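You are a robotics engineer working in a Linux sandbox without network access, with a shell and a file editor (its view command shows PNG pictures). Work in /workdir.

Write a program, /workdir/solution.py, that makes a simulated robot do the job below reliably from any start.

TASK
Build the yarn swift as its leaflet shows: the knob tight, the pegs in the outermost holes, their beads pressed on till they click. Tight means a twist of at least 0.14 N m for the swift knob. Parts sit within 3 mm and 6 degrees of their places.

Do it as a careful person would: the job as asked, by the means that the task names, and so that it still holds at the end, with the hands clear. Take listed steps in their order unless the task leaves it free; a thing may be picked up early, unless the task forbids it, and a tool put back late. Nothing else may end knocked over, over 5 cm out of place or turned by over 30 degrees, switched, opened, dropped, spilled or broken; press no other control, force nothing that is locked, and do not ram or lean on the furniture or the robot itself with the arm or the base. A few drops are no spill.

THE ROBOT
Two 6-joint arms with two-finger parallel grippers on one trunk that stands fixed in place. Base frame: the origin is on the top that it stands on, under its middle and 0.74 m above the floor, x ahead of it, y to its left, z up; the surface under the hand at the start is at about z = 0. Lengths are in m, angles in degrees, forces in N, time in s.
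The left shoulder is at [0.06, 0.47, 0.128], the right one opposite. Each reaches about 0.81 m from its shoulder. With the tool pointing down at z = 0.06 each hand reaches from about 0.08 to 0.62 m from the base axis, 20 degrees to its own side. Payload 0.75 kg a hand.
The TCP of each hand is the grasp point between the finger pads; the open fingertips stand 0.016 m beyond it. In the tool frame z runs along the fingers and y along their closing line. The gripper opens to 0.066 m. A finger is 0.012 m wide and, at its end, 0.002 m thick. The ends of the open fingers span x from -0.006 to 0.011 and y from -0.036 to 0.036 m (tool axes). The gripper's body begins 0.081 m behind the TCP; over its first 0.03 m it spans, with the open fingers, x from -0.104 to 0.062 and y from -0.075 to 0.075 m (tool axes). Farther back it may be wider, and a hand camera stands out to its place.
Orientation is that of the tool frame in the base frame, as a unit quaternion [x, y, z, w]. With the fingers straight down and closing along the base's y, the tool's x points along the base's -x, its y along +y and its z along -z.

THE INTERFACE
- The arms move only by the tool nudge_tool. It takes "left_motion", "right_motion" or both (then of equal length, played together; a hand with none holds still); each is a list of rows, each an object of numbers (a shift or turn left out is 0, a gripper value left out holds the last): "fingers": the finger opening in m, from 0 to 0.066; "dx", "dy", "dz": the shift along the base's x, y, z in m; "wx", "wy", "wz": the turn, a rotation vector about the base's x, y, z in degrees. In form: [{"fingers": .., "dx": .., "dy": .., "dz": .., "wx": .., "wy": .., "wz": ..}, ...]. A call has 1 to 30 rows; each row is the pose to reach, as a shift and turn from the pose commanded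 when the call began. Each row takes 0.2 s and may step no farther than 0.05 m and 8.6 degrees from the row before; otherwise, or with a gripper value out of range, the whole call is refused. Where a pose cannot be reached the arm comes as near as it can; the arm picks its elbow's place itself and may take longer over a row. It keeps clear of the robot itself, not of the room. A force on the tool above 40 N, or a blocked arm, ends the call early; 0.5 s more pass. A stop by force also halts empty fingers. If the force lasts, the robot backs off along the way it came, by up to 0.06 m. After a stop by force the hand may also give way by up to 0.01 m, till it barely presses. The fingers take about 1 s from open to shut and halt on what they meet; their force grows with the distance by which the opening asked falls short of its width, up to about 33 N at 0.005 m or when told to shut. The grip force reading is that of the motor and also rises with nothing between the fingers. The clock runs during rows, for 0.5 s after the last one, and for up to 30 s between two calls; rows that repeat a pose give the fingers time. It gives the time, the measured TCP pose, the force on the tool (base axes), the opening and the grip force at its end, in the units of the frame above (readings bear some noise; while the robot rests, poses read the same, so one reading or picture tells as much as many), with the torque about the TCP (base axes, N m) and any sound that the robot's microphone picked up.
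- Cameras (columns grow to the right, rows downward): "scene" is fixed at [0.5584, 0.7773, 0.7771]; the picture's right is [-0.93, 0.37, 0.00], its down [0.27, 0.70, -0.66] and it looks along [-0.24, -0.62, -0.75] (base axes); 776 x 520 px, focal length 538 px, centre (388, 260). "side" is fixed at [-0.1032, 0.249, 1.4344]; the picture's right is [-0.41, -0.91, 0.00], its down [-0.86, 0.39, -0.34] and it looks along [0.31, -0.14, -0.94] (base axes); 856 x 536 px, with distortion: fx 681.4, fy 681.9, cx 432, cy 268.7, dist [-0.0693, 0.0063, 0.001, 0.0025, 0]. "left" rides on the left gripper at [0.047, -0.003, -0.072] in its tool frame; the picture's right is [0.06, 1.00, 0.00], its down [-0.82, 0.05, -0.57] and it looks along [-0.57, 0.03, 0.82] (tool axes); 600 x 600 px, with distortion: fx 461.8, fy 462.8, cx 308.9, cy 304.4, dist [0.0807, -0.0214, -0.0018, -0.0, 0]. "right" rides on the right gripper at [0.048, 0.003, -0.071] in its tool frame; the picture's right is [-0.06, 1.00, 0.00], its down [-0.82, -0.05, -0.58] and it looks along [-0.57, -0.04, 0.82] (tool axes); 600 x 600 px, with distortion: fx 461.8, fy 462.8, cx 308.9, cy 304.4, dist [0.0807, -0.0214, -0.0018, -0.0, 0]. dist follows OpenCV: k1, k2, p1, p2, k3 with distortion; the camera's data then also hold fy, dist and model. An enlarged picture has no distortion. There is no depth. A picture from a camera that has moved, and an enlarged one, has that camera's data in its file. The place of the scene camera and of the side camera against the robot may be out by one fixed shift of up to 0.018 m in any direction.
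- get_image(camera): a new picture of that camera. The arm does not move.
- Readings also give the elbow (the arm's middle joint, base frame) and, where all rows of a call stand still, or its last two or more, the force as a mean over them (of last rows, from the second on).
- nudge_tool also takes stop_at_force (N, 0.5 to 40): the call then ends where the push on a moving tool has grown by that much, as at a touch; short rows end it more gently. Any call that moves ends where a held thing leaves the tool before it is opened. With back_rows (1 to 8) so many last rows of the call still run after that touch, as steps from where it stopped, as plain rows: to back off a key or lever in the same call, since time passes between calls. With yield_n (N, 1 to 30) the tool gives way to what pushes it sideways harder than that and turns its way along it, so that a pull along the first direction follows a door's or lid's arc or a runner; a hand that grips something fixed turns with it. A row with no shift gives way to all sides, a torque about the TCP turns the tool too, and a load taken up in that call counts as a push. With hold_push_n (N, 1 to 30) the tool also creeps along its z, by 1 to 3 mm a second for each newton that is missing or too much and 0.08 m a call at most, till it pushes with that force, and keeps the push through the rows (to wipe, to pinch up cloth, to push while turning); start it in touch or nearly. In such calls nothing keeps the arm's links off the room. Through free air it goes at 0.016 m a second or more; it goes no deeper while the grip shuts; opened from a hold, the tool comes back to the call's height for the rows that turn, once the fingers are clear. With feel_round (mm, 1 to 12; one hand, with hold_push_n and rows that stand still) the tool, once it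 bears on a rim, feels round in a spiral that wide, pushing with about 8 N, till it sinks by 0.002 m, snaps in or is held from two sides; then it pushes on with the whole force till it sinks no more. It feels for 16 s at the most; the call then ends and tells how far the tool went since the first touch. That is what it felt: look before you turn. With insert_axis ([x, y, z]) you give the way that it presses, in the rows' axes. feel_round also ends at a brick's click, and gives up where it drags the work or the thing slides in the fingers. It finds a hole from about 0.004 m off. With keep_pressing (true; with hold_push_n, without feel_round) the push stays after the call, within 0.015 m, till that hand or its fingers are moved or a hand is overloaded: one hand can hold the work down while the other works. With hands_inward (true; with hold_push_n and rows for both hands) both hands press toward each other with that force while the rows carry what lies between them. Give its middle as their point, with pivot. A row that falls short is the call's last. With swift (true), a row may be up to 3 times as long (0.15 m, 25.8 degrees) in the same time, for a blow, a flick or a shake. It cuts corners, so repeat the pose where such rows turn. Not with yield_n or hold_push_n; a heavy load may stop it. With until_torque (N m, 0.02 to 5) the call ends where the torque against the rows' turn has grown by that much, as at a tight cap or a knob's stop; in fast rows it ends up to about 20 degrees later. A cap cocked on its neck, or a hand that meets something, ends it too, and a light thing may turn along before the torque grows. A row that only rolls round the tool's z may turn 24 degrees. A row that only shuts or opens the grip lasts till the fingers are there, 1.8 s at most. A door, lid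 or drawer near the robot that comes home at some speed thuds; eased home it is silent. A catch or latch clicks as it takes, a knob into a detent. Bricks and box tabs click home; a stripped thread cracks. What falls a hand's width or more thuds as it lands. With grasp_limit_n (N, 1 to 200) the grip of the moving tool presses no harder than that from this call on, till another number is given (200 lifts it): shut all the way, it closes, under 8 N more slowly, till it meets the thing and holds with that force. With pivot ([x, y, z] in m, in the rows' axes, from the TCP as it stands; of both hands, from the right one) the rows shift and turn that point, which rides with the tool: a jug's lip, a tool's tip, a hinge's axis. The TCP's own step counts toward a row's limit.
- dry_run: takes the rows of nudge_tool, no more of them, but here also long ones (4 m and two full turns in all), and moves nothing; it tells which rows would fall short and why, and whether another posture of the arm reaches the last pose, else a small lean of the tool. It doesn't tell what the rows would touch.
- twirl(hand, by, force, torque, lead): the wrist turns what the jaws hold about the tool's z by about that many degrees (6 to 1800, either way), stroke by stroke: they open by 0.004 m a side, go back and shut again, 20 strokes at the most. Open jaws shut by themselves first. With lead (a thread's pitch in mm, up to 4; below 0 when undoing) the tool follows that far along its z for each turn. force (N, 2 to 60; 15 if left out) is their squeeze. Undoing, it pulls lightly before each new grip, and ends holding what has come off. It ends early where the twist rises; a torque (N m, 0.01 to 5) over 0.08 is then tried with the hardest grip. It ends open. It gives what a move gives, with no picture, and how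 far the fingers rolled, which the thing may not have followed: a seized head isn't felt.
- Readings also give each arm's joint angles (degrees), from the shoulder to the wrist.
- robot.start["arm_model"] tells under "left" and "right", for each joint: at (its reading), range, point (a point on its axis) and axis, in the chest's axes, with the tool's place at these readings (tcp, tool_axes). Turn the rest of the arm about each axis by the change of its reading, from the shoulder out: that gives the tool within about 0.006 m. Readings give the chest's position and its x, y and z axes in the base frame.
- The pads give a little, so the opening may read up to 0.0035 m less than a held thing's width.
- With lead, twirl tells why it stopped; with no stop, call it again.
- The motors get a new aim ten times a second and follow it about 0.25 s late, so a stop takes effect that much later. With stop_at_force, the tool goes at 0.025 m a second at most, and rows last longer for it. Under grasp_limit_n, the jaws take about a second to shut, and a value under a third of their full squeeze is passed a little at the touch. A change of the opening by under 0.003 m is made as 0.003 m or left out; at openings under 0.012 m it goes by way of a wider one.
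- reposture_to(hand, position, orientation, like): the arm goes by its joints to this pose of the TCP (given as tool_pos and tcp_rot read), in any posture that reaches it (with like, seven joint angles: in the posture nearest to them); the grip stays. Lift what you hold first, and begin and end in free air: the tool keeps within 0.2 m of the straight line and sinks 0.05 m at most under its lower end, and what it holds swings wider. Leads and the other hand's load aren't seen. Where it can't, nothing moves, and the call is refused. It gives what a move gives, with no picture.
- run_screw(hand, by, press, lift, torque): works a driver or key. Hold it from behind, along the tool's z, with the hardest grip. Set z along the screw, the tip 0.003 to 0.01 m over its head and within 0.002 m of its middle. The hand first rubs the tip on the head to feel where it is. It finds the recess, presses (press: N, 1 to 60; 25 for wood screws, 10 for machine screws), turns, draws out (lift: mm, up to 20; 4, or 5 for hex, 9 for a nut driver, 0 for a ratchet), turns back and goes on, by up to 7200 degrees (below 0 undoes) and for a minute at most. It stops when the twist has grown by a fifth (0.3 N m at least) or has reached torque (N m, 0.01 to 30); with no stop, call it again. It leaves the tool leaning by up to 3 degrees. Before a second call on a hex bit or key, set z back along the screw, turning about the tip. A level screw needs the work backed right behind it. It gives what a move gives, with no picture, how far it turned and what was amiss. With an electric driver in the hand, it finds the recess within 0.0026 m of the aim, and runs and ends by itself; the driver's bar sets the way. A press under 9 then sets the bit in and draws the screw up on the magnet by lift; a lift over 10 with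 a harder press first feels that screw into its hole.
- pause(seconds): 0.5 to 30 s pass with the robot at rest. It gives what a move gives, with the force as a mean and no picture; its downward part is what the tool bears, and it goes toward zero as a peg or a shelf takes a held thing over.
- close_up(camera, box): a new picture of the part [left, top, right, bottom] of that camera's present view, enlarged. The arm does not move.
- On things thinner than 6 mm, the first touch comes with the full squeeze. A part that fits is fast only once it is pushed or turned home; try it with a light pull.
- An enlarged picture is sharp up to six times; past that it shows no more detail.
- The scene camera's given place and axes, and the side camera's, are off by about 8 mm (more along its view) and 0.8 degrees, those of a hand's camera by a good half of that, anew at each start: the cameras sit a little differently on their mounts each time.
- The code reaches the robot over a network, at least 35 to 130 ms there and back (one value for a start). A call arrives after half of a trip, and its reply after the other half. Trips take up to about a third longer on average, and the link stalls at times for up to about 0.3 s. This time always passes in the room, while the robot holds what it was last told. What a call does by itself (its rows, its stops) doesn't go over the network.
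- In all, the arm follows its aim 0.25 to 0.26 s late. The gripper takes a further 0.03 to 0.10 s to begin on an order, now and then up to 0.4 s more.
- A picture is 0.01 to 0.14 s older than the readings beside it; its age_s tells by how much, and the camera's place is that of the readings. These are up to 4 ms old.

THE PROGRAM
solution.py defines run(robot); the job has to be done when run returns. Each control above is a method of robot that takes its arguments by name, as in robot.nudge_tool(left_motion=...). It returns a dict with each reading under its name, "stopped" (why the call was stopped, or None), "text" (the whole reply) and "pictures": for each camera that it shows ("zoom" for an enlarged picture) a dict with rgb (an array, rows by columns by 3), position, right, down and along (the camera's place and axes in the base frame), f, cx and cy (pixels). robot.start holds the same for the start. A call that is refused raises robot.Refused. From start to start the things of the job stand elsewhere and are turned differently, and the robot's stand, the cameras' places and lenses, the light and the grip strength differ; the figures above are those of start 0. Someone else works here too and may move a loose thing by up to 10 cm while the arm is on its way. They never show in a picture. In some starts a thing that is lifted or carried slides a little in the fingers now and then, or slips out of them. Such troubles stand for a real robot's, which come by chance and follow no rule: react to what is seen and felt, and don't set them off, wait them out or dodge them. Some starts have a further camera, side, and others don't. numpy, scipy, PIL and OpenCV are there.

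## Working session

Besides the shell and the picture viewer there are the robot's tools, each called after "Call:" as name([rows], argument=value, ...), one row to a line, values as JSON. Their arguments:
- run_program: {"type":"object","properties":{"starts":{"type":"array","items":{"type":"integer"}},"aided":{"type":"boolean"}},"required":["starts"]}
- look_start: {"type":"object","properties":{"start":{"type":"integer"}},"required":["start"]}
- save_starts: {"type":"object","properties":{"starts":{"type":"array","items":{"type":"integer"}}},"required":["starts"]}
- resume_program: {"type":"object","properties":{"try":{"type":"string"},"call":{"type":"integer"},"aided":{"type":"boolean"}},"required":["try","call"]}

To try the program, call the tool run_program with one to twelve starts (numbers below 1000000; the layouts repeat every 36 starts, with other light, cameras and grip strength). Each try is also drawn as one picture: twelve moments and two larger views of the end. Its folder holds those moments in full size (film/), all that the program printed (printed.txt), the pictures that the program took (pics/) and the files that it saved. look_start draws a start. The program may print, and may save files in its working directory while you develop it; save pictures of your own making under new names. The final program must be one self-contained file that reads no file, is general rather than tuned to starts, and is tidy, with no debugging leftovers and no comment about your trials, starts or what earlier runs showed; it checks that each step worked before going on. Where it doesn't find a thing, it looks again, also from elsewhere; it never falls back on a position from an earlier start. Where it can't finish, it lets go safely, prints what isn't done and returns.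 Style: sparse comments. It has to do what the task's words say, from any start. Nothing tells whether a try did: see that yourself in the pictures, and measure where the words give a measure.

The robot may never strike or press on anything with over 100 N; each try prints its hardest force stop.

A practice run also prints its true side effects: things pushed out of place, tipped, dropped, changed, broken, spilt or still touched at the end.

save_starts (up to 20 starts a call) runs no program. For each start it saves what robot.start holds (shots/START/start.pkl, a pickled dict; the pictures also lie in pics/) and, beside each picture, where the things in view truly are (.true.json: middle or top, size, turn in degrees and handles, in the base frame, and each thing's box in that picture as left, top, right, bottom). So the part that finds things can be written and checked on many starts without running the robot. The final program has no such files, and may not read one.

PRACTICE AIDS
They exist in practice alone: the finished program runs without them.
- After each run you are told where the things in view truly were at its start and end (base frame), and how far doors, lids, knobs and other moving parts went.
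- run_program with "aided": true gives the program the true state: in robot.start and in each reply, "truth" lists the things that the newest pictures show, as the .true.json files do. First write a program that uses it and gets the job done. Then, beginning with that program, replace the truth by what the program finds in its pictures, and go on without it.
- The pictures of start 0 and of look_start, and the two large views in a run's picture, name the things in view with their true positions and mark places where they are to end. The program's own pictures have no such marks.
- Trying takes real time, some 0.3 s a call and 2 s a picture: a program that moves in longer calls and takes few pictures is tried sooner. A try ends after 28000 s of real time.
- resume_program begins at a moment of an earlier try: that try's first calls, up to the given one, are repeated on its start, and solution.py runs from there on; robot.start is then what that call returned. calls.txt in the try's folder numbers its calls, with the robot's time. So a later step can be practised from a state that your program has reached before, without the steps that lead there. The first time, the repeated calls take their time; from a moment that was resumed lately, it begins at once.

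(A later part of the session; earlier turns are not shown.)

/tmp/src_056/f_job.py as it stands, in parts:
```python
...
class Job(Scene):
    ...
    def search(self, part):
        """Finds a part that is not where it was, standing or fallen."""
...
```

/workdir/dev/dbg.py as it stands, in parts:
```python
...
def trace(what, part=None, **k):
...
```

View /workdir/view/a.png

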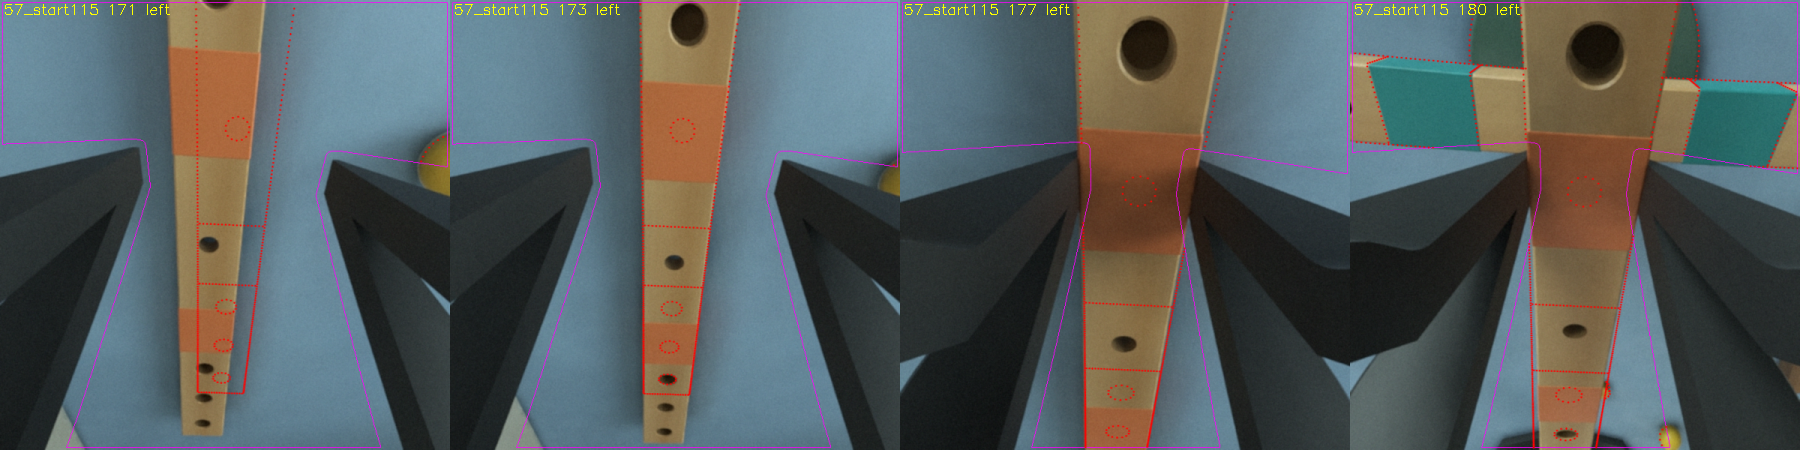

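View /workdir/view/m.png

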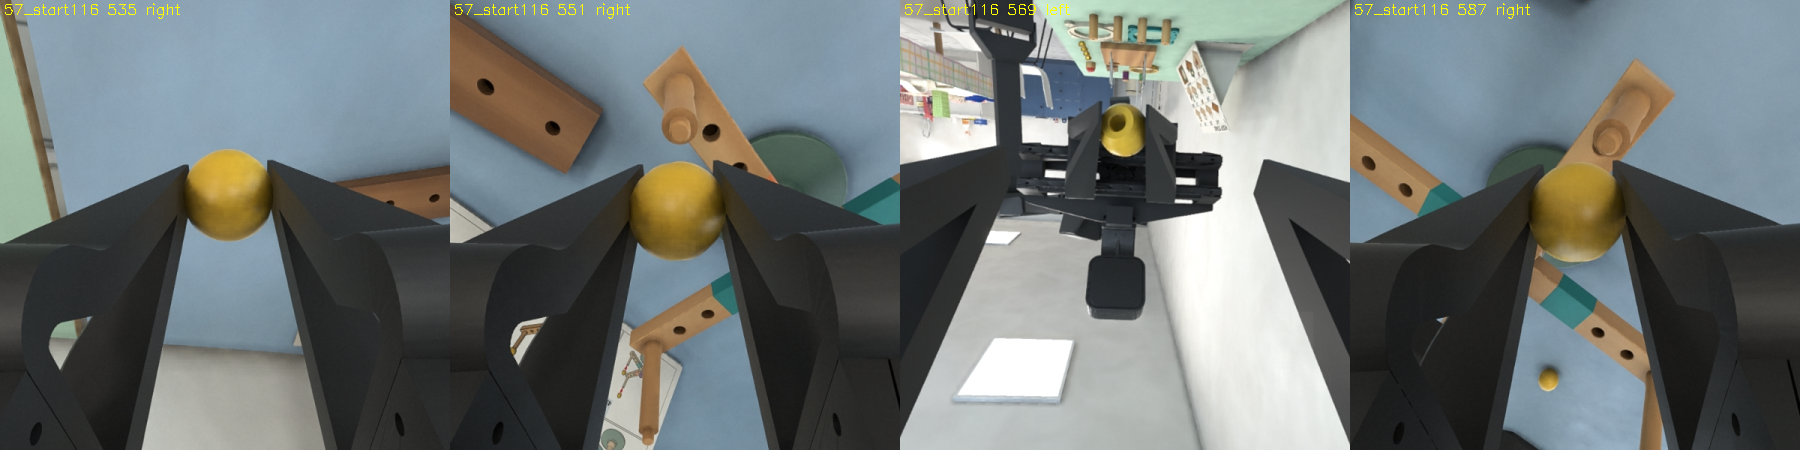

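```bash
cd /workdir && awk '$1>=305 && $1<=335' runs/057_start110/trace.txt | cut -c1-190 | head -12; echo; awk '$1>=636 && $1<=690' runs/057_start117/trace.txt | grep -v -E " peck | track "| cut -c1-170 | head -12; echo;  awk '$1>=670 && $1<=730' runs/057_start115/trace.txt | grep -v -E " peck | track "| cut -c1-170 | head -14
python3 - <<'E'
import glob,re,collections
import numpy as np
S=collections.defaultdict(list)
for f in sorted(glob.glob('/workdir/runs/04[5-9]*/trace.txt')+glob.glob('/workdir/runs/05*/trace.txt')):
    for l in open(f):
        m=re.search(r' confirm (.*?) \[.*err\[([^\]]*)\].*score=([-0-9.]*)',l)
        if m:
            e=np.array([float(x) for x in m.group(2).split(',')]);S[m.group(1)].append((float(m.group(3)),round(float(np.hypot(*e[:2]))),f[14:-10],l.split()[0]))
for k,v in S.items():
    good=[x for x in v if x[1]<12];bad=[x for x in v if x[1]>=12]
    print(k,len(good),np.percentile([x[0] for x in good],[0,1,5,50]).round(2),'bad',len(bad),sorted(bad)[-4:])
E
```

```text
307 ['roll', 'screw', 'attempt', 'work']  stopped in row 19 (right hand): the torque grew by the amount asked; the commanded pose is now the m
307 489s stroke knob [220.5,35.1,108.1] r g32.0 F[1.9,9.0,4.3] T-0.22 q6 96.0 [218.6,33.8,122.9] stopped=stopped in row 19 (right hand): the torque grew by the amoun
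308 490s tight knob [220.5,35.1,108.1] r g32.0 F[4.2,11.8,4.9] T0.39 q6 96.6 [218.4,33.8,122.9]
312 493s track foot [217.9,33.4,0.0] err[-2.1,0.4,0.0] tilt0/0.0 yaw-54.7 tilt2.5 (125,0) met=0.77 drift=[0.1,0.7,-0.0]
312 493s seated knob [218.0,33.4,107.0] err[-2.0,0.4,-0.0] tilt0/0.0 met=0.59 d=[0.0,-0.0,-0.0]
315 502s confirm peg [321.4,-107.5,9.0] err[-1.6,0.5,-0.5] tilt0/0.0 score=0.58 both=[0.1,0.1]
317 505s over peg [321.4,-107.5,9.0] r g35.9 F[-1.4,-1.4,3.3] cost14.4 pitch10 miss=[0.2,0.6,0.2]
318 507s FAILED the peg was not gripped tb=
328 521s track foot [218.1,33.5,0.0] err[-1.9,0.5,0.0] tilt0/0.0 yaw-54.5 tilt0.8 (125,0) met=0.90 drift=[-0.1,0.9,0.0]
330 526s track foot [218.0,33.7,0.0] err[-2.0,0.7,0.0] tilt0/0.0 yaw-54.6 tilt0.2 (125,0) met=0.88 drift=[-0.3,0.9,0.0]
334 532s track foot [218.0,33.6,0.0] err[-2.0,0.6,0.0] tilt0/0.0 yaw-92.8 tilt1.0 (87,0) met=0.88 drift=[0.4,0.2,-0.0]

643 960s lifted r g27.4 F[0.7,2.4,0.9] short=[0.0,0.0,1.4] tipped=0.03
646 963s load bead [212.1,178.0,199.6] err[-0.5,2.2,0.6] tilt6/2.3 l g23.0 F[-2.9,6.6,-3.9] off[1.3,-0.3,16.5] met=0.83 moved=[-0.4,-0.3,-3.2]
646 963s FAILED the bead would not go on tb=
657 975s load bead [256.0,435.8,285.2] err[-2.9,1.7,0.2] tilt9/0.4 l g23.0 F[-3.9,1.9,-5.1] off[0.9,-0.5,13.3] met=0.85 moved=[0.1,0.2,0.5]
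659 977s load bead [256.2,435.2,285.9] err[-2.8,2.2,0.9] tilt8/0.1 l g23.0 F[0.2,2.0,-2.4] off[0.9,-0.3,13.8] met=0.87 moved=[0.2,0.2,-0.2]
663 989s load bead [269.6,-11.3,293.5] err[1.6,3.0,-0.3] tilt72/69.5 l g23.0 F[-4.0,5.6,-0.3] off[1.1,-0.1,13.6] met=0.76 moved=[-0.8,-0.4,-0.1]
664 989s bore bead [269.6,-11.3,293.5] score=0.64 way=[0.1,-1.0,-0.2]
664 989s load bead [270.9,-11.6,294.8] err[1.6,3.0,-0.3] tilt72/76.1 l g23.0 F[-4.0,5.6,-0.3] off[-1.0,0.7,13.3] unsure=False lean=9.01
679 1013s lifted r g27.4 F[1.8,2.7,1.4] short=[0.0,0.0,1.4] tipped=-0.04
682 1016s load bead [214.0,174.7,198.1] err[-0.7,2.9,0.1] tilt5/1.9 l g23.0 F[-3.8,8.0,-3.6] off[-1.0,0.7,13.3] met=0.82 moved=[0.9,0.1,0.0]
687 1022s aim bead [214.0,174.7,198.1] l g23.0 F[0.4,-1.3,0.2] miss=[0.5,0.7,5.4] X=[208.8,179.9,170.6]

670 962s load bead [98.9,140.4,-0.5] err[-2.1,2.4,-0.5] tilt0/0.0 l g25.0 F[-0.5,2.1,3.0] off[2.3,0.8,18.9] met=0.79 moved=[0.0,-0.4,0.5]
673 968s load bead [251.5,433.6,283.9] err[-2.6,2.6,-0.1] tilt0/0.5 l g25.0 F[-0.8,-1.6,-5.5] off[2.3,0.4,19.4] met=0.86 moved=[0.3,-0.3,-0.6]
686 983s lifted r g27.5 F[0.3,1.2,-0.3] short=[0.0,0.0,1.2] tipped=0.49
689 986s load bead [279.8,145.5,200.5] err[-3.0,1.8,-0.5] tilt2/1.8 l g24.1 F[-5.8,7.3,-4.1] off[2.6,0.1,18.8] met=0.87 moved=[-0.2,-0.1,-3.0]
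689 986s FAILED the bead would not go on tb=
700 998s load bead [255.9,437.8,283.1] err[-2.1,1.8,0.1] tilt0/0.2 l g24.1 F[-3.5,2.1,-4.2] off[2.4,-0.0,15.8] met=0.87 moved=[0.2,0.2,-0.1]
702 1000s load bead [253.7,437.4,285.0] err[-2.4,2.4,0.0] tilt0/0.2 l g24.1 F[1.2,0.8,-3.9] off[2.6,0.2,15.7] met=0.84 moved=[-0.2,-0.3,0.3]
706 1011s load bead [272.4,-12.7,293.5] err[-2.7,2.6,-0.3] tilt70/69.7 l g24.1 F[-2.3,4.9,0.7] off[2.4,-0.1,16.0] met=0.72 moved=[0.1,0.5,0.3]
707 1011s bore bead [272.4,-12.7,293.5] score=0.72 way=[-0.0,-1.0,-0.2]
707 1011s load bead [272.1,-13.0,294.7] err[-2.7,2.6,-0.3] tilt70/75.7 l g24.1 F[-2.3,4.9,0.7] off[1.3,0.2,16.2] unsure=False lean=6.10
722 1034s lifted r g27.5 F[4.3,5.4,2.1] short=[0.0,0.0,1.0] tipped=0.49
725 1037s load bead [279.4,144.2,197.1] err[-2.3,1.6,0.1] tilt6/2.2 l g24.1 F[-4.9,9.7,-4.1] off[1.3,0.2,16.2] met=0.79 moved=[-0.1,-0.5,-0.5]
728 1041s aim bead [279.4,144.2,197.1] l g24.1 F[0.2,-0.5,1.0] miss=[-0.1,-0.0,3.6] X=[278.0,148.6,169.9]
730 1043s in bead [279.4,144.2,197.1] l g24.1 F[-5.1,8.0,-0.9] miss=[-0.4,0.0,-4.9] x=[-5.8,8.1]
peg 615 [0.31 0.4  0.51 0.65] bad 8 [(0.27, 57, '049_start84', '418'), (0.4, 16, '046_start69', '539'), (0.65, 13, '046_start69', '537'), (0.83, 12, '052_start69', '534')]
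column 108 [0.18 0.2  0.47 0.7 ] bad 1 [(0.0, 102, '054_start100', '55')]
knob 172 [0.16 0.3  0.34 0.46] bad 5 [(0.0, 53, '046_start70', '55'), (0.0, 61, '045_start53', '259'), (0.0, 64, '051_start109', '55'), (0.0, 95, '049_start71', '221')]
bead 637 [0.09 0.24 0.52 0.83] bad 15 [(0.3, 14, '052_start69', '989'), (0.67, 12, '045_start61', '69'), (0.74, 12, '045_start61', '562'), (0.74, 13, '052_start69', '966')]
foot 164 [0.29 0.5  0.67 0.82] bad 3 [(0.0, 71, '054_start99', '71'), (0.0, 77, '049_start84', '87'), (0.01, 26, '045_start62', '98')]
ring 93 [0.61 0.64 0.75 0.91] bad 0 []
teal arm 74 [0.76 0.76 0.8  0.9 ] bad 7 [(0.9, 12, '045_start66', '160'), (0.91, 12, '055_start102', '158'), (0.92, 12, '054_start102', '157'), (0.98, 13, '055_start97', '140')]
orange arm 76 [0.2  0.27 0.76 0.93] bad 12 [(0.79, 14, '045_start61', '175'), (0.92, 14, '055_start102', '181'), (0.93, 13, '054_start102', '181'), (0.97, 13, '045_start66', '191')]
collar 124 [0.49 0.59 0.73 0.82] bad 2 [(0.0, 52, '049_start76', '190'), (0.0, 55, '051_start68', '56')]
```

```bash
cd /workdir; wc -l src/*; cat src/f_job*
```

```text
   427 src/a_arm.py
   222 src/b_shapes.py
   278 src/c_view.py
   248 src/d_find.py
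   183 src/e_plan.py
  1073 src/f_job.py
  2431 total

SPINDLE_TOP, SPINDLE_STEP, TENON, PIN = .1177, .106, .011, .008
SWEEP, GRIP_ON_ARM, PLAY = .165, .06, 2.7
MEETING = np.array([.27, 0, .3])
# How far above their seats some parts are let go.
LET_GO = {'column': .013, 'orange arm': .0105}


def on_top(peg):
    return Part('bead', peg.world((peg.shape.height - PIN) * UP), peg.R)


class Job(Scene):
    # Bearing from the shoulder, distance, height and pitch of the hand for the views over the table.
    OVERVIEWS = (10, .16, .3, 0), (68, .16, .3, 0), (86, .28, .3, -8), (55, .27, .32, -15), (22, .3, .3, -8)
    FOOT_VIEWS = (-60, -10, .3), (0, -35, .36), (60, -20, .26), (110, 10, .3), (0, 5, .26)

    def __init__(self, robot):
        self.link = Link(robot)
        super().__init__([Arm(self.link, 'right'), Arm(self.link, 'left')])
        self.foot, self.pegs, self.beads, self.clicked = None, {}, {}, set()

    def find(self, kind, parts=None):
        return [part for part in (self.loose if parts is None else parts) if part.kind == kind]

    def cross(self):
        return [part for part in self.swift if part.is_bar or part.kind in ('peg', 'bead')]

    def look(self, arm, screened=True):
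        other = self.other(arm)
        p, R = other.pose()
        screens = [np.array(np.meshgrid(*zip(*box))).reshape(3, -1).T @ R.T + p for box in zip(*hand_boxes(other.gap()))]
        arm.carry()
        return View(arm, self.link.call('get_image', camera=arm.name)['pictures'][arm.name], screens if screened else ())

    def look_at(self, arm, X, *wishes):
        self.travel(arm, self.viewpoint(arm, X, *wishes), OPEN)
        return self.look(arm)

    def overviews(self, arm, turned=0):
        views = []
        for angle, distance, height, pitch in self.OVERVIEWS:
            angle = (angle + turned) * arm.side
            p = arm.shoulder * FLAT + distance * heading(angle) + height * UP
            self.travel(arm, arm.solve(p, tool_axes(angle, pitch)), OPEN)
            views.append(self.look(arm))
        return views

    def survey(self):
        """Calibrates both arms on the foot, then maps the table and finds the parts."""
        views, sightings, waiting = [], [], []
        for turned, arm in product((0, -20, 15), self.arms):
            if turned and not waiting:
                break
            views += self.overviews(arm, turned)
            sightings += [(view, spot_foot(view)) for view in views[-len(self.OVERVIEWS):]]
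            waiting += [] if turned else [arm]
            while waiting and any(foot for _, foot in sightings):
                arm = waiting.pop()
                for wishes in self.FOOT_VIEWS:
                    middle = np.median([foot.p for _, foot in sightings if foot], axis=0) * FLAT
                    views.append(self.look_at(arm, middle, *wishes))
                    sightings.append((views[-1], spot_foot(views[-1])))
        if waiting:
            raise Failed('the foot was not found')
        self.foot = calibrate_roughly(self.arms, [(view, foot) for view, foot in sightings if foot])
        calibrate(self.arms, views, [self.foot], (5, 3, 2))
        self.table = Table(views)
        self.swift, self.loose = [self.foot], detect(views, KIT, self.table, [self.foot])
        calibrate(self.arms, views, self.swift + self.loose, (4, 3, 2, 2))
        self.fixed = np.vstack([self.POLE, self.table.balls(self.swift + self.loose)])
        for arm in self.arms:
            arm.table_colour = np.median([view.table for view in views if view.arm is arm], axis=0)
        for kind, count in KIT.items():
            for _ in range(count - len(self.find(kind))):
                missing = Part(kind, np.mean([part.p for part in self.find(kind) or self.swift], axis=0))
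                self.search(missing)
                self.loose.append(missing)
        for peg in self.find('peg'):
            self.confirm(self.look_at(self.lookouts(peg.p)[0], peg.middle(), 0, -10), peg)

    def confirm(self, view, part):
        """Whether the view shows the part about where it was; updates its place."""
        others, guesses = [other for other in self.loose + self.swift if other is not part], [copy(part)]
        if part.kind == 'peg' and not part.fallen():
            guesses = [part.moved(shift) for shift in grid(.0105, .0035)]
            scores = [fit([view], [guess], [.002, .002, 0, 0, 0, 0], others, reaches=(9, 6, 4, 3, 2)) - .2 for guess in guesses]
        else:
            relocate([view], guesses, .009, others)
            if part.kind == 'peg':
                guesses.append(end_for_end(guesses[0]))
            scores = [merit([view], guess, others) - .03 * k for k, guess in enumerate(guesses)]
        best = guesses[np.argmax(scores)]
        trace('confirm', best, score=max(scores), both=np.array(scores[:2]) / 1000)
        if max(scores) >= .3:
            part.p, part.R = best.p, best.R
        return max(scores) >= .3

    def lookouts(self, X):
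        arms = [arm for arm in self.arms if arm is not self.helper and arm.load is None]
        return sorted(arms, key=lambda arm: abs(norm((arm.shoulder - X) * FLAT) - .3))

    def vantages(self, spot):
        """Ever more views: of a spot from three sides, of the whole table, and of each part of it."""
        arms = self.lookouts(spot)
        for aside, pitch in (0, 0), (70, -20), (-70, -20):
            yield [self.look_at(arms[0], spot, aside, pitch, .38)]
        for arm in arms:
            yield self.overviews(arm)
        for x in .3, .1, .5:
            spots = np.array([(x, y, 0) for y in (-.3, -.1, .1, .3)])
            yield [self.look_at(self.lookouts(X)[0], X, aside, -10, .38) for X in spots for aside in (-75, 75)]

    def search(self, part):
        """Finds a part that is not where it was, standing or fallen."""
        known, views = [other for other in self.loose + self.swift * (part is not self.foot) if other is not part], []
        for more in self.vantages(part.middle() * FLAT + .03 * UP):
            views = (views + more)[-8:]
            if part.lost and len(views) < 3:
                continue
            places = detect(views, {part.kind: 1}, self.table, known, True)
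            if part.lost:
                places += places_aloft(views, part.kind, self.table, known, places)
            found = max(places, key=lambda place: place.score, default=None)
            trace('found', found, scores=np.array([place.score for place in places]) / 10)
            if found and found.score > (.2 if part is self.foot else .4):
                if found.kind == 'peg' and found.fallen():
                    found = max(found, end_for_end(found), key=lambda guess: merit(views, guess, known))
                part.unsure |= part.kind in ('bead', 'knob') and (part.lost or part.fallen() or found.fallen())
                part.p, part.R, part.shape, part.hold, part.lost = found.p, found.R, found.shape, found.hold, False
                return
        raise Failed(f'the {part.kind} was not found')

    def examine(self, part):
        """Looks all round a bead or the knob for its bore, to learn which way up it lies."""
        arm, spot = self.lookouts(part.p)[0], part.middle()
        views = [self.look_at(arm, spot, aside, -20, .18) for aside in (-110, 0, 110)]
        bore = find_bore(views, part, [other for other in self.loose + self.swift if other is not part])
        part.unsure = bore is None
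        part.face(UP if part.unsure else -bore)

    def show(self, arm):
        """Shows the held bead to the other hand's camera, to learn how it has rolled."""
        bead, other = arm.load, self.other(arm)
        R, S = tool_axes(90 * arm.side, -70), tool_axes(90 * other.side, -70)
        self.travel(arm, arm.solve(MEETING - R @ arm.middle(), R))
        self.travel(other, other.solve(MEETING - S @ (other.mount[0] + .2 * SIGHT), S), OPEN)
        self.check_load(self.look(arm))
        view = self.look(other, False)
        bore = find_bore([view], likeliest([view], [bead], grid(.024, .002, view.R.T[:2]), 1)[0], [])
        bead.unsure = bore is None
        if bore is not None:
            arm.take(bead.face(-bore))
        trace('load', bead, arm=arm, unsure=bead.unsure, lean=180 - tilt_of(arm.load_axes))
        self.park(other)
        self.park(arm)

    def hand_over(self, giver):
        """Passes a bar that lay the wrong way up to the other hand, which takes it from its top side."""
        bar, taker, hold = giver.load, self.other(giver), HOLDS[giver.load.kind]
        ways = [tool_axes(90 * taker.side, -90) @ rot_z(roll) @ tool_axes(0) @ giver.load_axes.T for roll in (90, -90)]
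        R = max(ways, key=lambda R: giver.slack(giver.solve(MEETING - R @ giver.offset, R)) - 50 * R[2, 2])
        self.travel(giver, giver.solve(MEETING - R @ giver.offset, R))
        self.check_load(self.look(giver))
        pads, seen = np.array([.002, 0, hold.bite]), copy(bar)
        S = min(tool_axes(0), tool_axes(180), key=lambda S: abs(taker.solve(MEETING, bar.R @ S)[5]))

        def pose(back):
            return seen.world((hold.height + back) * UP) - seen.R @ S @ pads, seen.R @ S

        self.travel(taker, taker.solve(*pose(.1)), .056)
        for back in .07, .04:
            taker.move(*pose(back))
            view = self.look(taker, False)
            seen, = likeliest([view], [seen], grid(back / 4, .003, seen.R.T), 1)
            met = fit([view], [seen], [.004, .004, .004, 2, 2, 2], (), seen.middle(), reaches=(14, 9, 6, 4, 3, 2))
            trace('confirm', seen, met=met, d=seen.p - bar.p, turned=tilt_between(seen.R, bar.R))
        if met > .4:
            taker.move(*pose(0))
            taker.reach(pads, seen.world(hold.height * UP), seen.R @ S, .002)
            trace('over', seen, arm=taker, miss=taker.point(pads) - seen.world(hold.height * UP))
        if met <= .4 or abs(taker.grip(0) - hold.width) > .005:
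            taker.grip(.056)
            taker.back_off(.08)
            raise Failed(f'the {bar.kind} was not handed over')
        bar.p, bar.R, bar.hold, giver.load = seen.p, seen.R, hold, None
        taker.take(bar)
        giver.grip(.056)
        giver.back_off(.07)
        self.park(giver)
        self.check_load(self.look(taker))
        return taker

    def pick(self, part, make_plan):
        """Takes a part as planned; one that has fallen over or lies awkwardly is first set down anew."""
        for _ in range(7):
            plan = self.grab(part, make_plan)
            arm, upright = plan.arm, plan.arm.load_axes[2, 2] < -.5
            if plan.direct or part.kind == 'peg' and upright and arm in self.builders(part, self.foot.p):
                return arm
            arm.rise(.03)
            if part.is_bar and not upright:
                return self.hand_over(arm)
            self.put_down(arm)
        raise Failed(f'the {part.kind} does not stand up')

    def plan_grab(self, part, make_plan):
        """The plan asked for, else any grip; where there is none, with less room and with the cross turned."""
        for cramped in range(4):
            part.cramped = cramped
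            if cramped == 2:
                self.uncover(part)
            plan = not part.fallen() and make_plan() or not self.on_spindle(part) and self.plan_turn(part, self.lookouts(part.p))
            if plan and (plan.cost < 25 or cramped == 3):
                return plan
        part.lost = part is not self.foot
        raise Failed(f'the {part.kind} is out of reach')

    def grab(self, part, make_plan):
        """Grips a part, and plans anew whenever it turns out to lie elsewhere; returns the plan."""
        for tries in range(5):
            if part.unsure:
                self.examine(part)
            plan = self.plan_grab(part, make_plan)
            arm, planned = plan.arm, copy(part)
            self.travel(arm, arm.solve(plan.p + hover(plan.R) * UP, plan.R), opening_for(part))
            if not self.confirm(self.look(arm), part):
                part.lost = tries > 1 and part is not self.foot
                self.search(part)
            elif norm(part.p - planned.p) < .005:
                break
        else:
            raise Failed(f'the {part.kind} keeps moving')
        R = part.R @ planned.R.T @ plan.R
        pads = plan.offset + plan.R.T @ planned.R[:, 2] * part.hold.height
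        X = part.world(UP * part.hold.height)
        arm.move(X + .004 * UP - R @ pads, R)
        arm.settle(pads, X, .001)
        trace('over', part, arm=arm, miss=arm.point(pads) - X, plan=plan)
        if norm(arm.point(pads) - X) > .006:
            raise Failed(f'the hand does not get down to the {part.kind}')
        if not -.006 < arm.grip(0) - part.hold.width < .002:
            raise Failed(f'the {part.kind} was not gripped')
        arm.take(part)
        part.cramped = 0
        if part is not self.foot:
            self.check_load(self.look(arm), True)
        return plan

    def measure_load(self, view, fresh=False):
        """Measures how the load lies in the fingers now; tells whether it was seen."""
        arm, part = view.arm, view.arm.load
        if not arm.holds():
            raise Failed(f'the {part.kind} has slipped out')
        was, met = arm.middle(), fit_load(view, part)
        trace('load', part, arm=arm, met=met, moved=(part.middle() - arm.point(was)) @ arm.pose()[1])
        if met < .7 * part.shape.plain:
            arm.carry()
            return False
        arm.take(part)
        # A bead that has slid may have rolled too.
        part.unsure |= part.kind == 'bead' and not fresh and (abs(arm.middle() - was) > [.003, .003, .0013]).any()
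        return True

    def check_load(self, view, fresh=False):
        if not self.measure_load(view, fresh):
            raise Failed(f'the {view.arm.load.kind} is not seen in the fingers')

    def release(self, arm, rise):
        part = arm.load
        arm.grip(min(part.hold.width + .014, OPEN))
        arm.load = None
        arm.rise(rise)

    def upright(self, arm, axis=UP):
        """Tool axes, near the present ones, that set the load along an axis."""
        R = arm.pose()[1]
        return align(R @ arm.load_axes[:, 2], axis) @ R

    def put_down(self, arm, *spots):
        """Sets the load on the table, as upright as the hand can turn it."""
        part, leaning = arm.load, tilt_of(tool_axes(0) @ arm.load_axes)
        tilts = {'bead': [0, *range(30, 181, 15)], 'peg': [90, 0]}.get(part.kind, [0, 90, 180])
        choices = ((self.resting(arm, spot, tilt), spot, tilt) for tilt in tilts if abs(tilt - leaning) < 56
                   for spot in chain(spots, self.spots_for(part, self.foot.p, [arm])))
        placing, spot, tilt = next((choice for choice in choices if choice[0].cost < 8), (NOWHERE, None, None))
        if placing is NOWHERE:
            raise Failed(f'no room to put the {part.kind} down')
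        self.travel(arm, arm.solve(placing.p + .03 * UP, placing.R))
< truncated lines 298-768 >
...l a part beneath it lies midway between two arms."""
        if len(self.cross()) < 2 or norm(part.p - self.foot.p) > SWEEP + .1 or part.p[2] > .05:
            return
        arm, yaw, tall = self.lookouts(self.foot.p)[0], self.cross_yaw(), self.tall()
        least = min(self.room(tall, yaw), .008)
        angles = [a for end in (90, -90) for a in takewhile(lambda a: self.room(tall, yaw + a) >= least, range(0, end, end // 18))]
        angle = max(angles, key=lambda a: self.room(part.balls(), yaw + a) - abs(a) / 1e4)
        if angle:
            end = round((bearing(arm.shoulder - self.foot.p) - yaw - angle / 2) / 90)
            self.swing(arm, end, yaw + 90 * end + angle)
            arm.rise(.04)
            self.track(self.look(arm), 0, 12)

    def steady(self, helper, ends):
        """Turns one of these ends of the cross to the other hand and holds it there; returns that end."""
        def remaining(end):
            return ((wanted - self.cross_yaw() - 90 * end) * helper.side + 35) % 360 - 35

        wanted = bearing(self.other(helper).shoulder - helper.shoulder)
        self.track(self.look_at(helper, self.hub(), 0, -10, .26), .009, 45)
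        while True:
            end = min(ends, key=remaining)
            later = max(int((remaining(end) - 10) // 90), 0)
            self.swing(helper, end + 2 + later * helper.side, wanted + 180)
            if not later:
                break
            helper.rise(.04)
        self.helper = helper
        if abs(helper.grip(0) - Bar.width) > .004:
            raise Failed('the cross was not gripped')
        # Lifting this arm takes up the play, so that the far end does not give way.
        tipped = self.find('teal arm', self.swift)[0].R[:, 2] @ heading(wanted)
        height = helper.pose()[0][2] + (GRIP_ON_ARM + .028) * (np.radians(PLAY) - tipped)
        for lift in np.arange(.003, .0091, .0015):
            if helper.pose()[0][2] < height - .0005:
                helper.press(-lift, 2)
        helper.relax()
        trace('lifted', arm=helper, short=height * UP - helper.pose()[0] * UP, tipped=np.degrees(tipped))
        self.track(self.look(helper), 0, 6)
        return end

    def let_go_of_cross(self):
        helper = self.helper
        try:
            self.park(self.other(helper))
        finally:
            self.helper = None
            helper.relax()
            helper.grip(.044)
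            helper.rise(.045)

    def hole(self, end):
        bar = self.find('orange arm' if end % 2 else 'teal arm', self.swift)[0]
        outward = np.sign(bar.R[:, 0] @ heading(self.cross_yaw() + 90 * end))
        return Part('peg', bar.world(np.array([outward * Bar.HOLES[-1], 0, .0048])), bar.R)

    def tip(self, end):
        return on_top(self.pegs[end])

    def spot_tip(self, end, view):
        """The place of a bead on that peg, which leans as the view shows."""
        def met(guess):
            whole = fit([view], [guess], [.0004, .0004, .0006, .7, .7, 0], others, reaches=(6, 4, 2.5, 2))
            X, _, offsets, weights = view.measure(guess, others, 2)
            pin = ((abs(offsets) < 1) * weights)[guess.local(X)[:, 2] > peg.shape.height - PIN - .0005]
            return whole + pin.sum() / max(len(pin), 15) - tilt_of(peg.R.T @ guess.R) / 100

        peg = self.pegs[end]
        others = [part for part in self.loose + self.swift if part is not peg]
        return on_top(max((copy(peg).shift(peg.world(TENON * UP), np.r_[0, 0, 0, angles]) for angles in grid(3, 1.5)), key=met))

    def bring_over(self, arm, place, depth):
        rim = [part for part in self.swift if part.is_bar or norm((part.p - place.p) * FLAT) < .02]
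        placing = self.placing(arm, place.world(depth * UP), arm.offset, self.upright(arm, place.R[:, 2]), opening_for(place),
                               self.obstacles(arm, rim), rises=(0, .028, -depth))
        if placing is NOWHERE:
            raise Failed(f'no room to mount the {place.kind}')
        self.travel(arm, arm.solve(placing.p + stand_off(place, placing.R), placing.R))

    def approach(self, arm, X, offset, height, parts, gap):
        """Brings a point of the empty hand that high over X, on these parts; returns the tool axes."""
        placing = self.placing(arm, X, offset, tool_axes(0), gap, self.obstacles(arm, parts))
        if placing is NOWHERE:
            raise Failed(f'no room over the {parts[0].kind}')
        self.travel(arm, arm.solve(placing.p + height * UP, placing.R), gap)
        return placing.R

    def take_next(self, kind):
        """Takes a part of a kind: one that blocks the cross, else the nearest that is easy to take."""
        def plan(part):
            return self.plan_mount(part, self.foot.p, self.obstacles(without=[part]))

        def blocks(part):
            return any(z + r > .07 and norm([x, y, 0] - self.foot.p) - r < SWEEP + .008 for x, y, z, r in part.balls())

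        parts = sorted(self.find(kind), key=lambda part: (not blocks(part), part.tries, norm(part.p - self.foot.p)))
        part = next((part for part in parts if blocks(part) or (way := plan(part)) and way.cost < 15), parts[0])
        part.tries += 1
        arm = self.pick(part, lambda: plan(part))
        arm.rise(.025, .008)
        return arm

    def fetch(self, kind):
        """Has a hand wait out of the way with a peg or a bead, held so that it can be mounted."""
        for _ in range(4):
            arm = next((arm for arm in self.arms if arm.load), None) or self.take_next(kind)
            self.park(arm)
            self.check_load(self.look(arm))
            if arm.load.unsure:
                self.show(arm)
            fit_to_mount = arm.load_axes[2, 2] < -.7 and arm.slid() < .012 and not arm.load.unsure
            if arm in self.builders(arm.load, self.foot.p) and (kind == 'peg' or fit_to_mount):
                return arm, arm.load
            self.put_down(arm)
        raise Failed(f'no {kind} can be held the right way up')

    def set_pegs(self):
        while len(self.pegs) < 4:
            arm, peg = self.fetch('peg')
            end = self.steady(self.other(arm), set(range(4)) - set(self.pegs))
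            self.bring_over(arm, self.hole(end), TENON)
            self.leave(arm, self.insert(arm, partial(self.hole, end), TENON, 0, 3), .06)
            self.pegs[end] = peg
            self.let_go_of_cross()

    def set_beads(self):
        self.set_pegs()
        while len(self.clicked) < 4:
            waiting = set(self.beads) - self.clicked
            if waiting:
                arm = self.builders(self.beads[min(waiting)], self.foot.p)[0]
                end = self.steady(self.other(arm), waiting)
            else:
                arm, bead = self.fetch('bead')
                end = self.steady(self.other(arm), set(self.pegs) - set(self.beads))
                self.bring_over(arm, self.tip(end), PIN)
                self.link.sounds = ''
                self.leave(arm, self.perch(arm, end), .03)
                self.beads[end] = bead
            self.click(arm, end)
            self.let_go_of_cross()

    def click(self, arm, end):
        """Presses a bead home with the fingertips, while the other hand weighs on the cross."""
        bead, tips = self.beads[end], np.array([.002, 0, .016 + Bead.height])
        R = align(arm.pose()[1][:, 2], -UP) @ arm.pose()[1]
        if norm(arm.pose()[0] - bead.p) > .08:
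            R = self.approach(arm, bead.p, tips, .012, [bead], .04)
            self.track(self.look(arm), .006, 6)
        arm.move(bead.p + .006 * UP - R @ tips, R, fingers=.008)
        arm.settle(tips, bead.p + .005 * UP, .001, .002)
        self.helper.press(.004)
        for depth in np.arange(.009, .034, .004):
            miss = arm.point(tips) - bead.p
            if 'snap' in self.link.sounds or miss[2] < -.016 or norm(miss[:2]) > .008 or arm.read('wrist_force')[2] > 31:
                break
            arm.press(depth)
            trace('press', bead, arm=arm, miss=arm.point(tips) - bead.p, heard=self.link.sounds.strip(), Fh=self.helper.read('wrist_force'))
        arm.move(bead.p + .012 * UP - R @ tips, R, .007)
        self.helper.relax()
        arm.grip(.04)
        view = self.look(arm)
        self.track(view, .006, 6)
        bead.p = self.tip(end).p
        if not self.shows(view, bead):
            self.unmount(bead)
            raise Failed('the bead has come off')
        if 'snap' not in self.link.sounds:
            raise Failed('the bead did not click')
        self.clicked.add(end)

    def lean(self, view, end):
        """How far that peg, with its bead, leans in its hole; None if the view does not show it there."""
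        def leaning(angles):
            return [copy(place).shift(mouth, np.r_[0, 0, 0, angles]) for place in places]

        self.track(view, .006, 6)
        parts = [group[end] for group in (self.pegs, self.beads) if end in group]
        hole, others = self.hole(end), [part for part in self.loose + self.swift if part not in parts]
        mouth, places = hole.world(TENON * UP), [hole, on_top(hole)][:len(parts)]
        guesses = max(map(leaning, grid(24, 3)), key=lambda guesses: sum(view.match(g, np.zeros((1, 3)), others) for g in guesses))
        met = fit([view], guesses, [.001, .001, .001, 2, 2, 0], others, mouth, reaches=(10, 7, 4, 2.5, 2))
        trace('peg', guesses[0], met=met, lean=tilt_of(hole.R.T @ guesses[0].R), off=guesses[0].world(TENON * UP) - mouth)
        if met < .4:
            return None
        for part, guess in zip(parts, guesses):
            part.p, part.R = guess.p, guess.R
        return tilt_of(hole.R.T @ guesses[0].R)

    def straighten(self, end):
        """Takes a leaning peg by its top and rocks it upright."""
        for arm in self.arms:
            if arm.load:
                self.put_down(arm)
        peg, pads, top = self.pegs[end], np.array([.002, 0, .007]), UP * (.093 if end in self.beads else .072)
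        arm = self.builders(peg, self.foot.p)[0]
        self.steady(self.other(arm), {end})
        R = self.approach(arm, peg.world(top), pads, .045, [peg, self.beads.get(end)], .05)
        if self.lean(self.look(arm), end) is not None:
            arm.move(peg.world(top) - R @ pads, R)
            arm.grip(0)
            arm.reach(pads, self.hole(end).world(top), R, .001)
            arm.press(.005)
            arm.relax()
            arm.grip(.05)
            arm.rise(.045)
        self.let_go_of_cross()

    def inspect(self):
        """Checks that every peg stands upright in its hole, with its bead."""
        for end, peg in self.pegs.items():
            for aside in 0, 50, -50, 0:
                lean = self.lean(self.look_at(self.lookouts(peg.p)[0], peg.p, aside, -10, .3), end)
                if lean is not None and lean < 4.5:
                    break
                if lean is not None:
                    self.straighten(end)
            else:
                if lean is None and end not in self.beads:
                    self.unmount(peg)
                raise Failed('a peg does not stand upright')

    def lift_hands(self):
        for arm in sorted(self.arms, key=lambda arm: arm is self.helper):
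            p = arm.pose()[0]
            arm.carry()
            arm.relax()
            if arm is self.helper:
                self.let_go_of_cross()
                continue
            if arm.holds() and arm.load in self.find('knob') and self.on_spindle(arm.load):
                self.mount(arm.load, Part('knob', self.foot.p + arm.load.p * UP))
            if arm.load in self.swift or not arm.holds():
                if arm.load in self.loose:
                    arm.load.lost = True
                arm.load = None
                arm.grip(min(arm.gap() + .014, OPEN))
            over_spindle = norm((p - self.foot.p) * FLAT) < .04
            arm.rise(max(.17 * over_spindle - p[2], .04 * (p[2] < .22)))

    def recover(self, failures):
        """Brings the hands clear, finds the swift and what was lost, and sets down what has to be taken anew."""
        self.lift_hands()
        self.find_swift()
        for arm in self.arms:
            keep = arm.load and (arm.load.kind == 'peg' and failures < 3 or arm.load.kind == 'bead' and arm.load.unsure)
            if arm.load and not (self.measure_load(self.look(arm)) and keep):
                self.put_down(arm)
        for part in [part for part in self.loose if part.lost]:
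            self.search(part)
            if part.p[2] > .015:
                self.adopt(part)

    def find_swift(self):
        arm = min(self.arms, key=lambda arm: (arm.load is not None, norm(arm.shoulder - self.foot.p)))
        if self.other(arm).load:
            self.park(self.other(arm))
        if self.track(self.look_at(arm, self.hub(), 0, -10, .3), .02, 90) < .5:
            was = self.foot.p
            self.search(self.foot)
            for part in self.swift[1:]:
                part.p = part.p + self.foot.p - was
            self.track(self.look_at(arm, self.hub(), 0, -10, .3), .009, 90)

    def attempt(self, step):
        """Does a step; gives up after several failures with no part mounted in between."""
        failures, best = 0, 0
        while True:
            try:
                if failures and self.swift:
                    self.recover(failures)
                if failures > 1 and step == self.set_beads:
                    self.inspect()
                return step()
            except (Failed, ValueError):
                trace('FAILED ' + str(sys.exc_info()[1])[:150], tb=traceback.format_exc()[-60:] * (sys.exc_info()[0] is not Failed))
                failures = 1 if len(self.swift) > best else failures + 1
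                best = max(best, len(self.swift))
                if failures > 6:
                    raise

    def stand_down(self):
        """Lets go of everything safely and parks the arms."""
        with suppress(Failed):
            if self.swift:
                self.lift_hands()
        for arm in self.arms:
            with suppress(Failed, ValueError):
                if arm.load:
                    self.put_down(arm)
            with suppress(Failed):
                self.park(arm)

    def steps(self):
        return [('find the parts', self.survey), *[(f'mount the {kind}', partial(self.stack, kind)) for kind in SEATS],
                ('tighten the knob', self.screw), ('set the pegs', self.set_pegs), ('press on the beads', self.set_beads),
                ('check the pegs', self.inspect)]

    def work(self, steps):
        for k, (_, step) in enumerate(steps):
            try:
                self.attempt(step)
            except (Failed, ValueError) as failure:
                print(f'Stopped, as {failure}. Not done: {", ".join(name for name, _ in steps[k:])}.')
                self.stand_down()
                return
        for arm in self.arms:
            with suppress(Failed):
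                self.park(arm)


def run(robot):
    job = Job(robot)
    job.work(job.steps())
```

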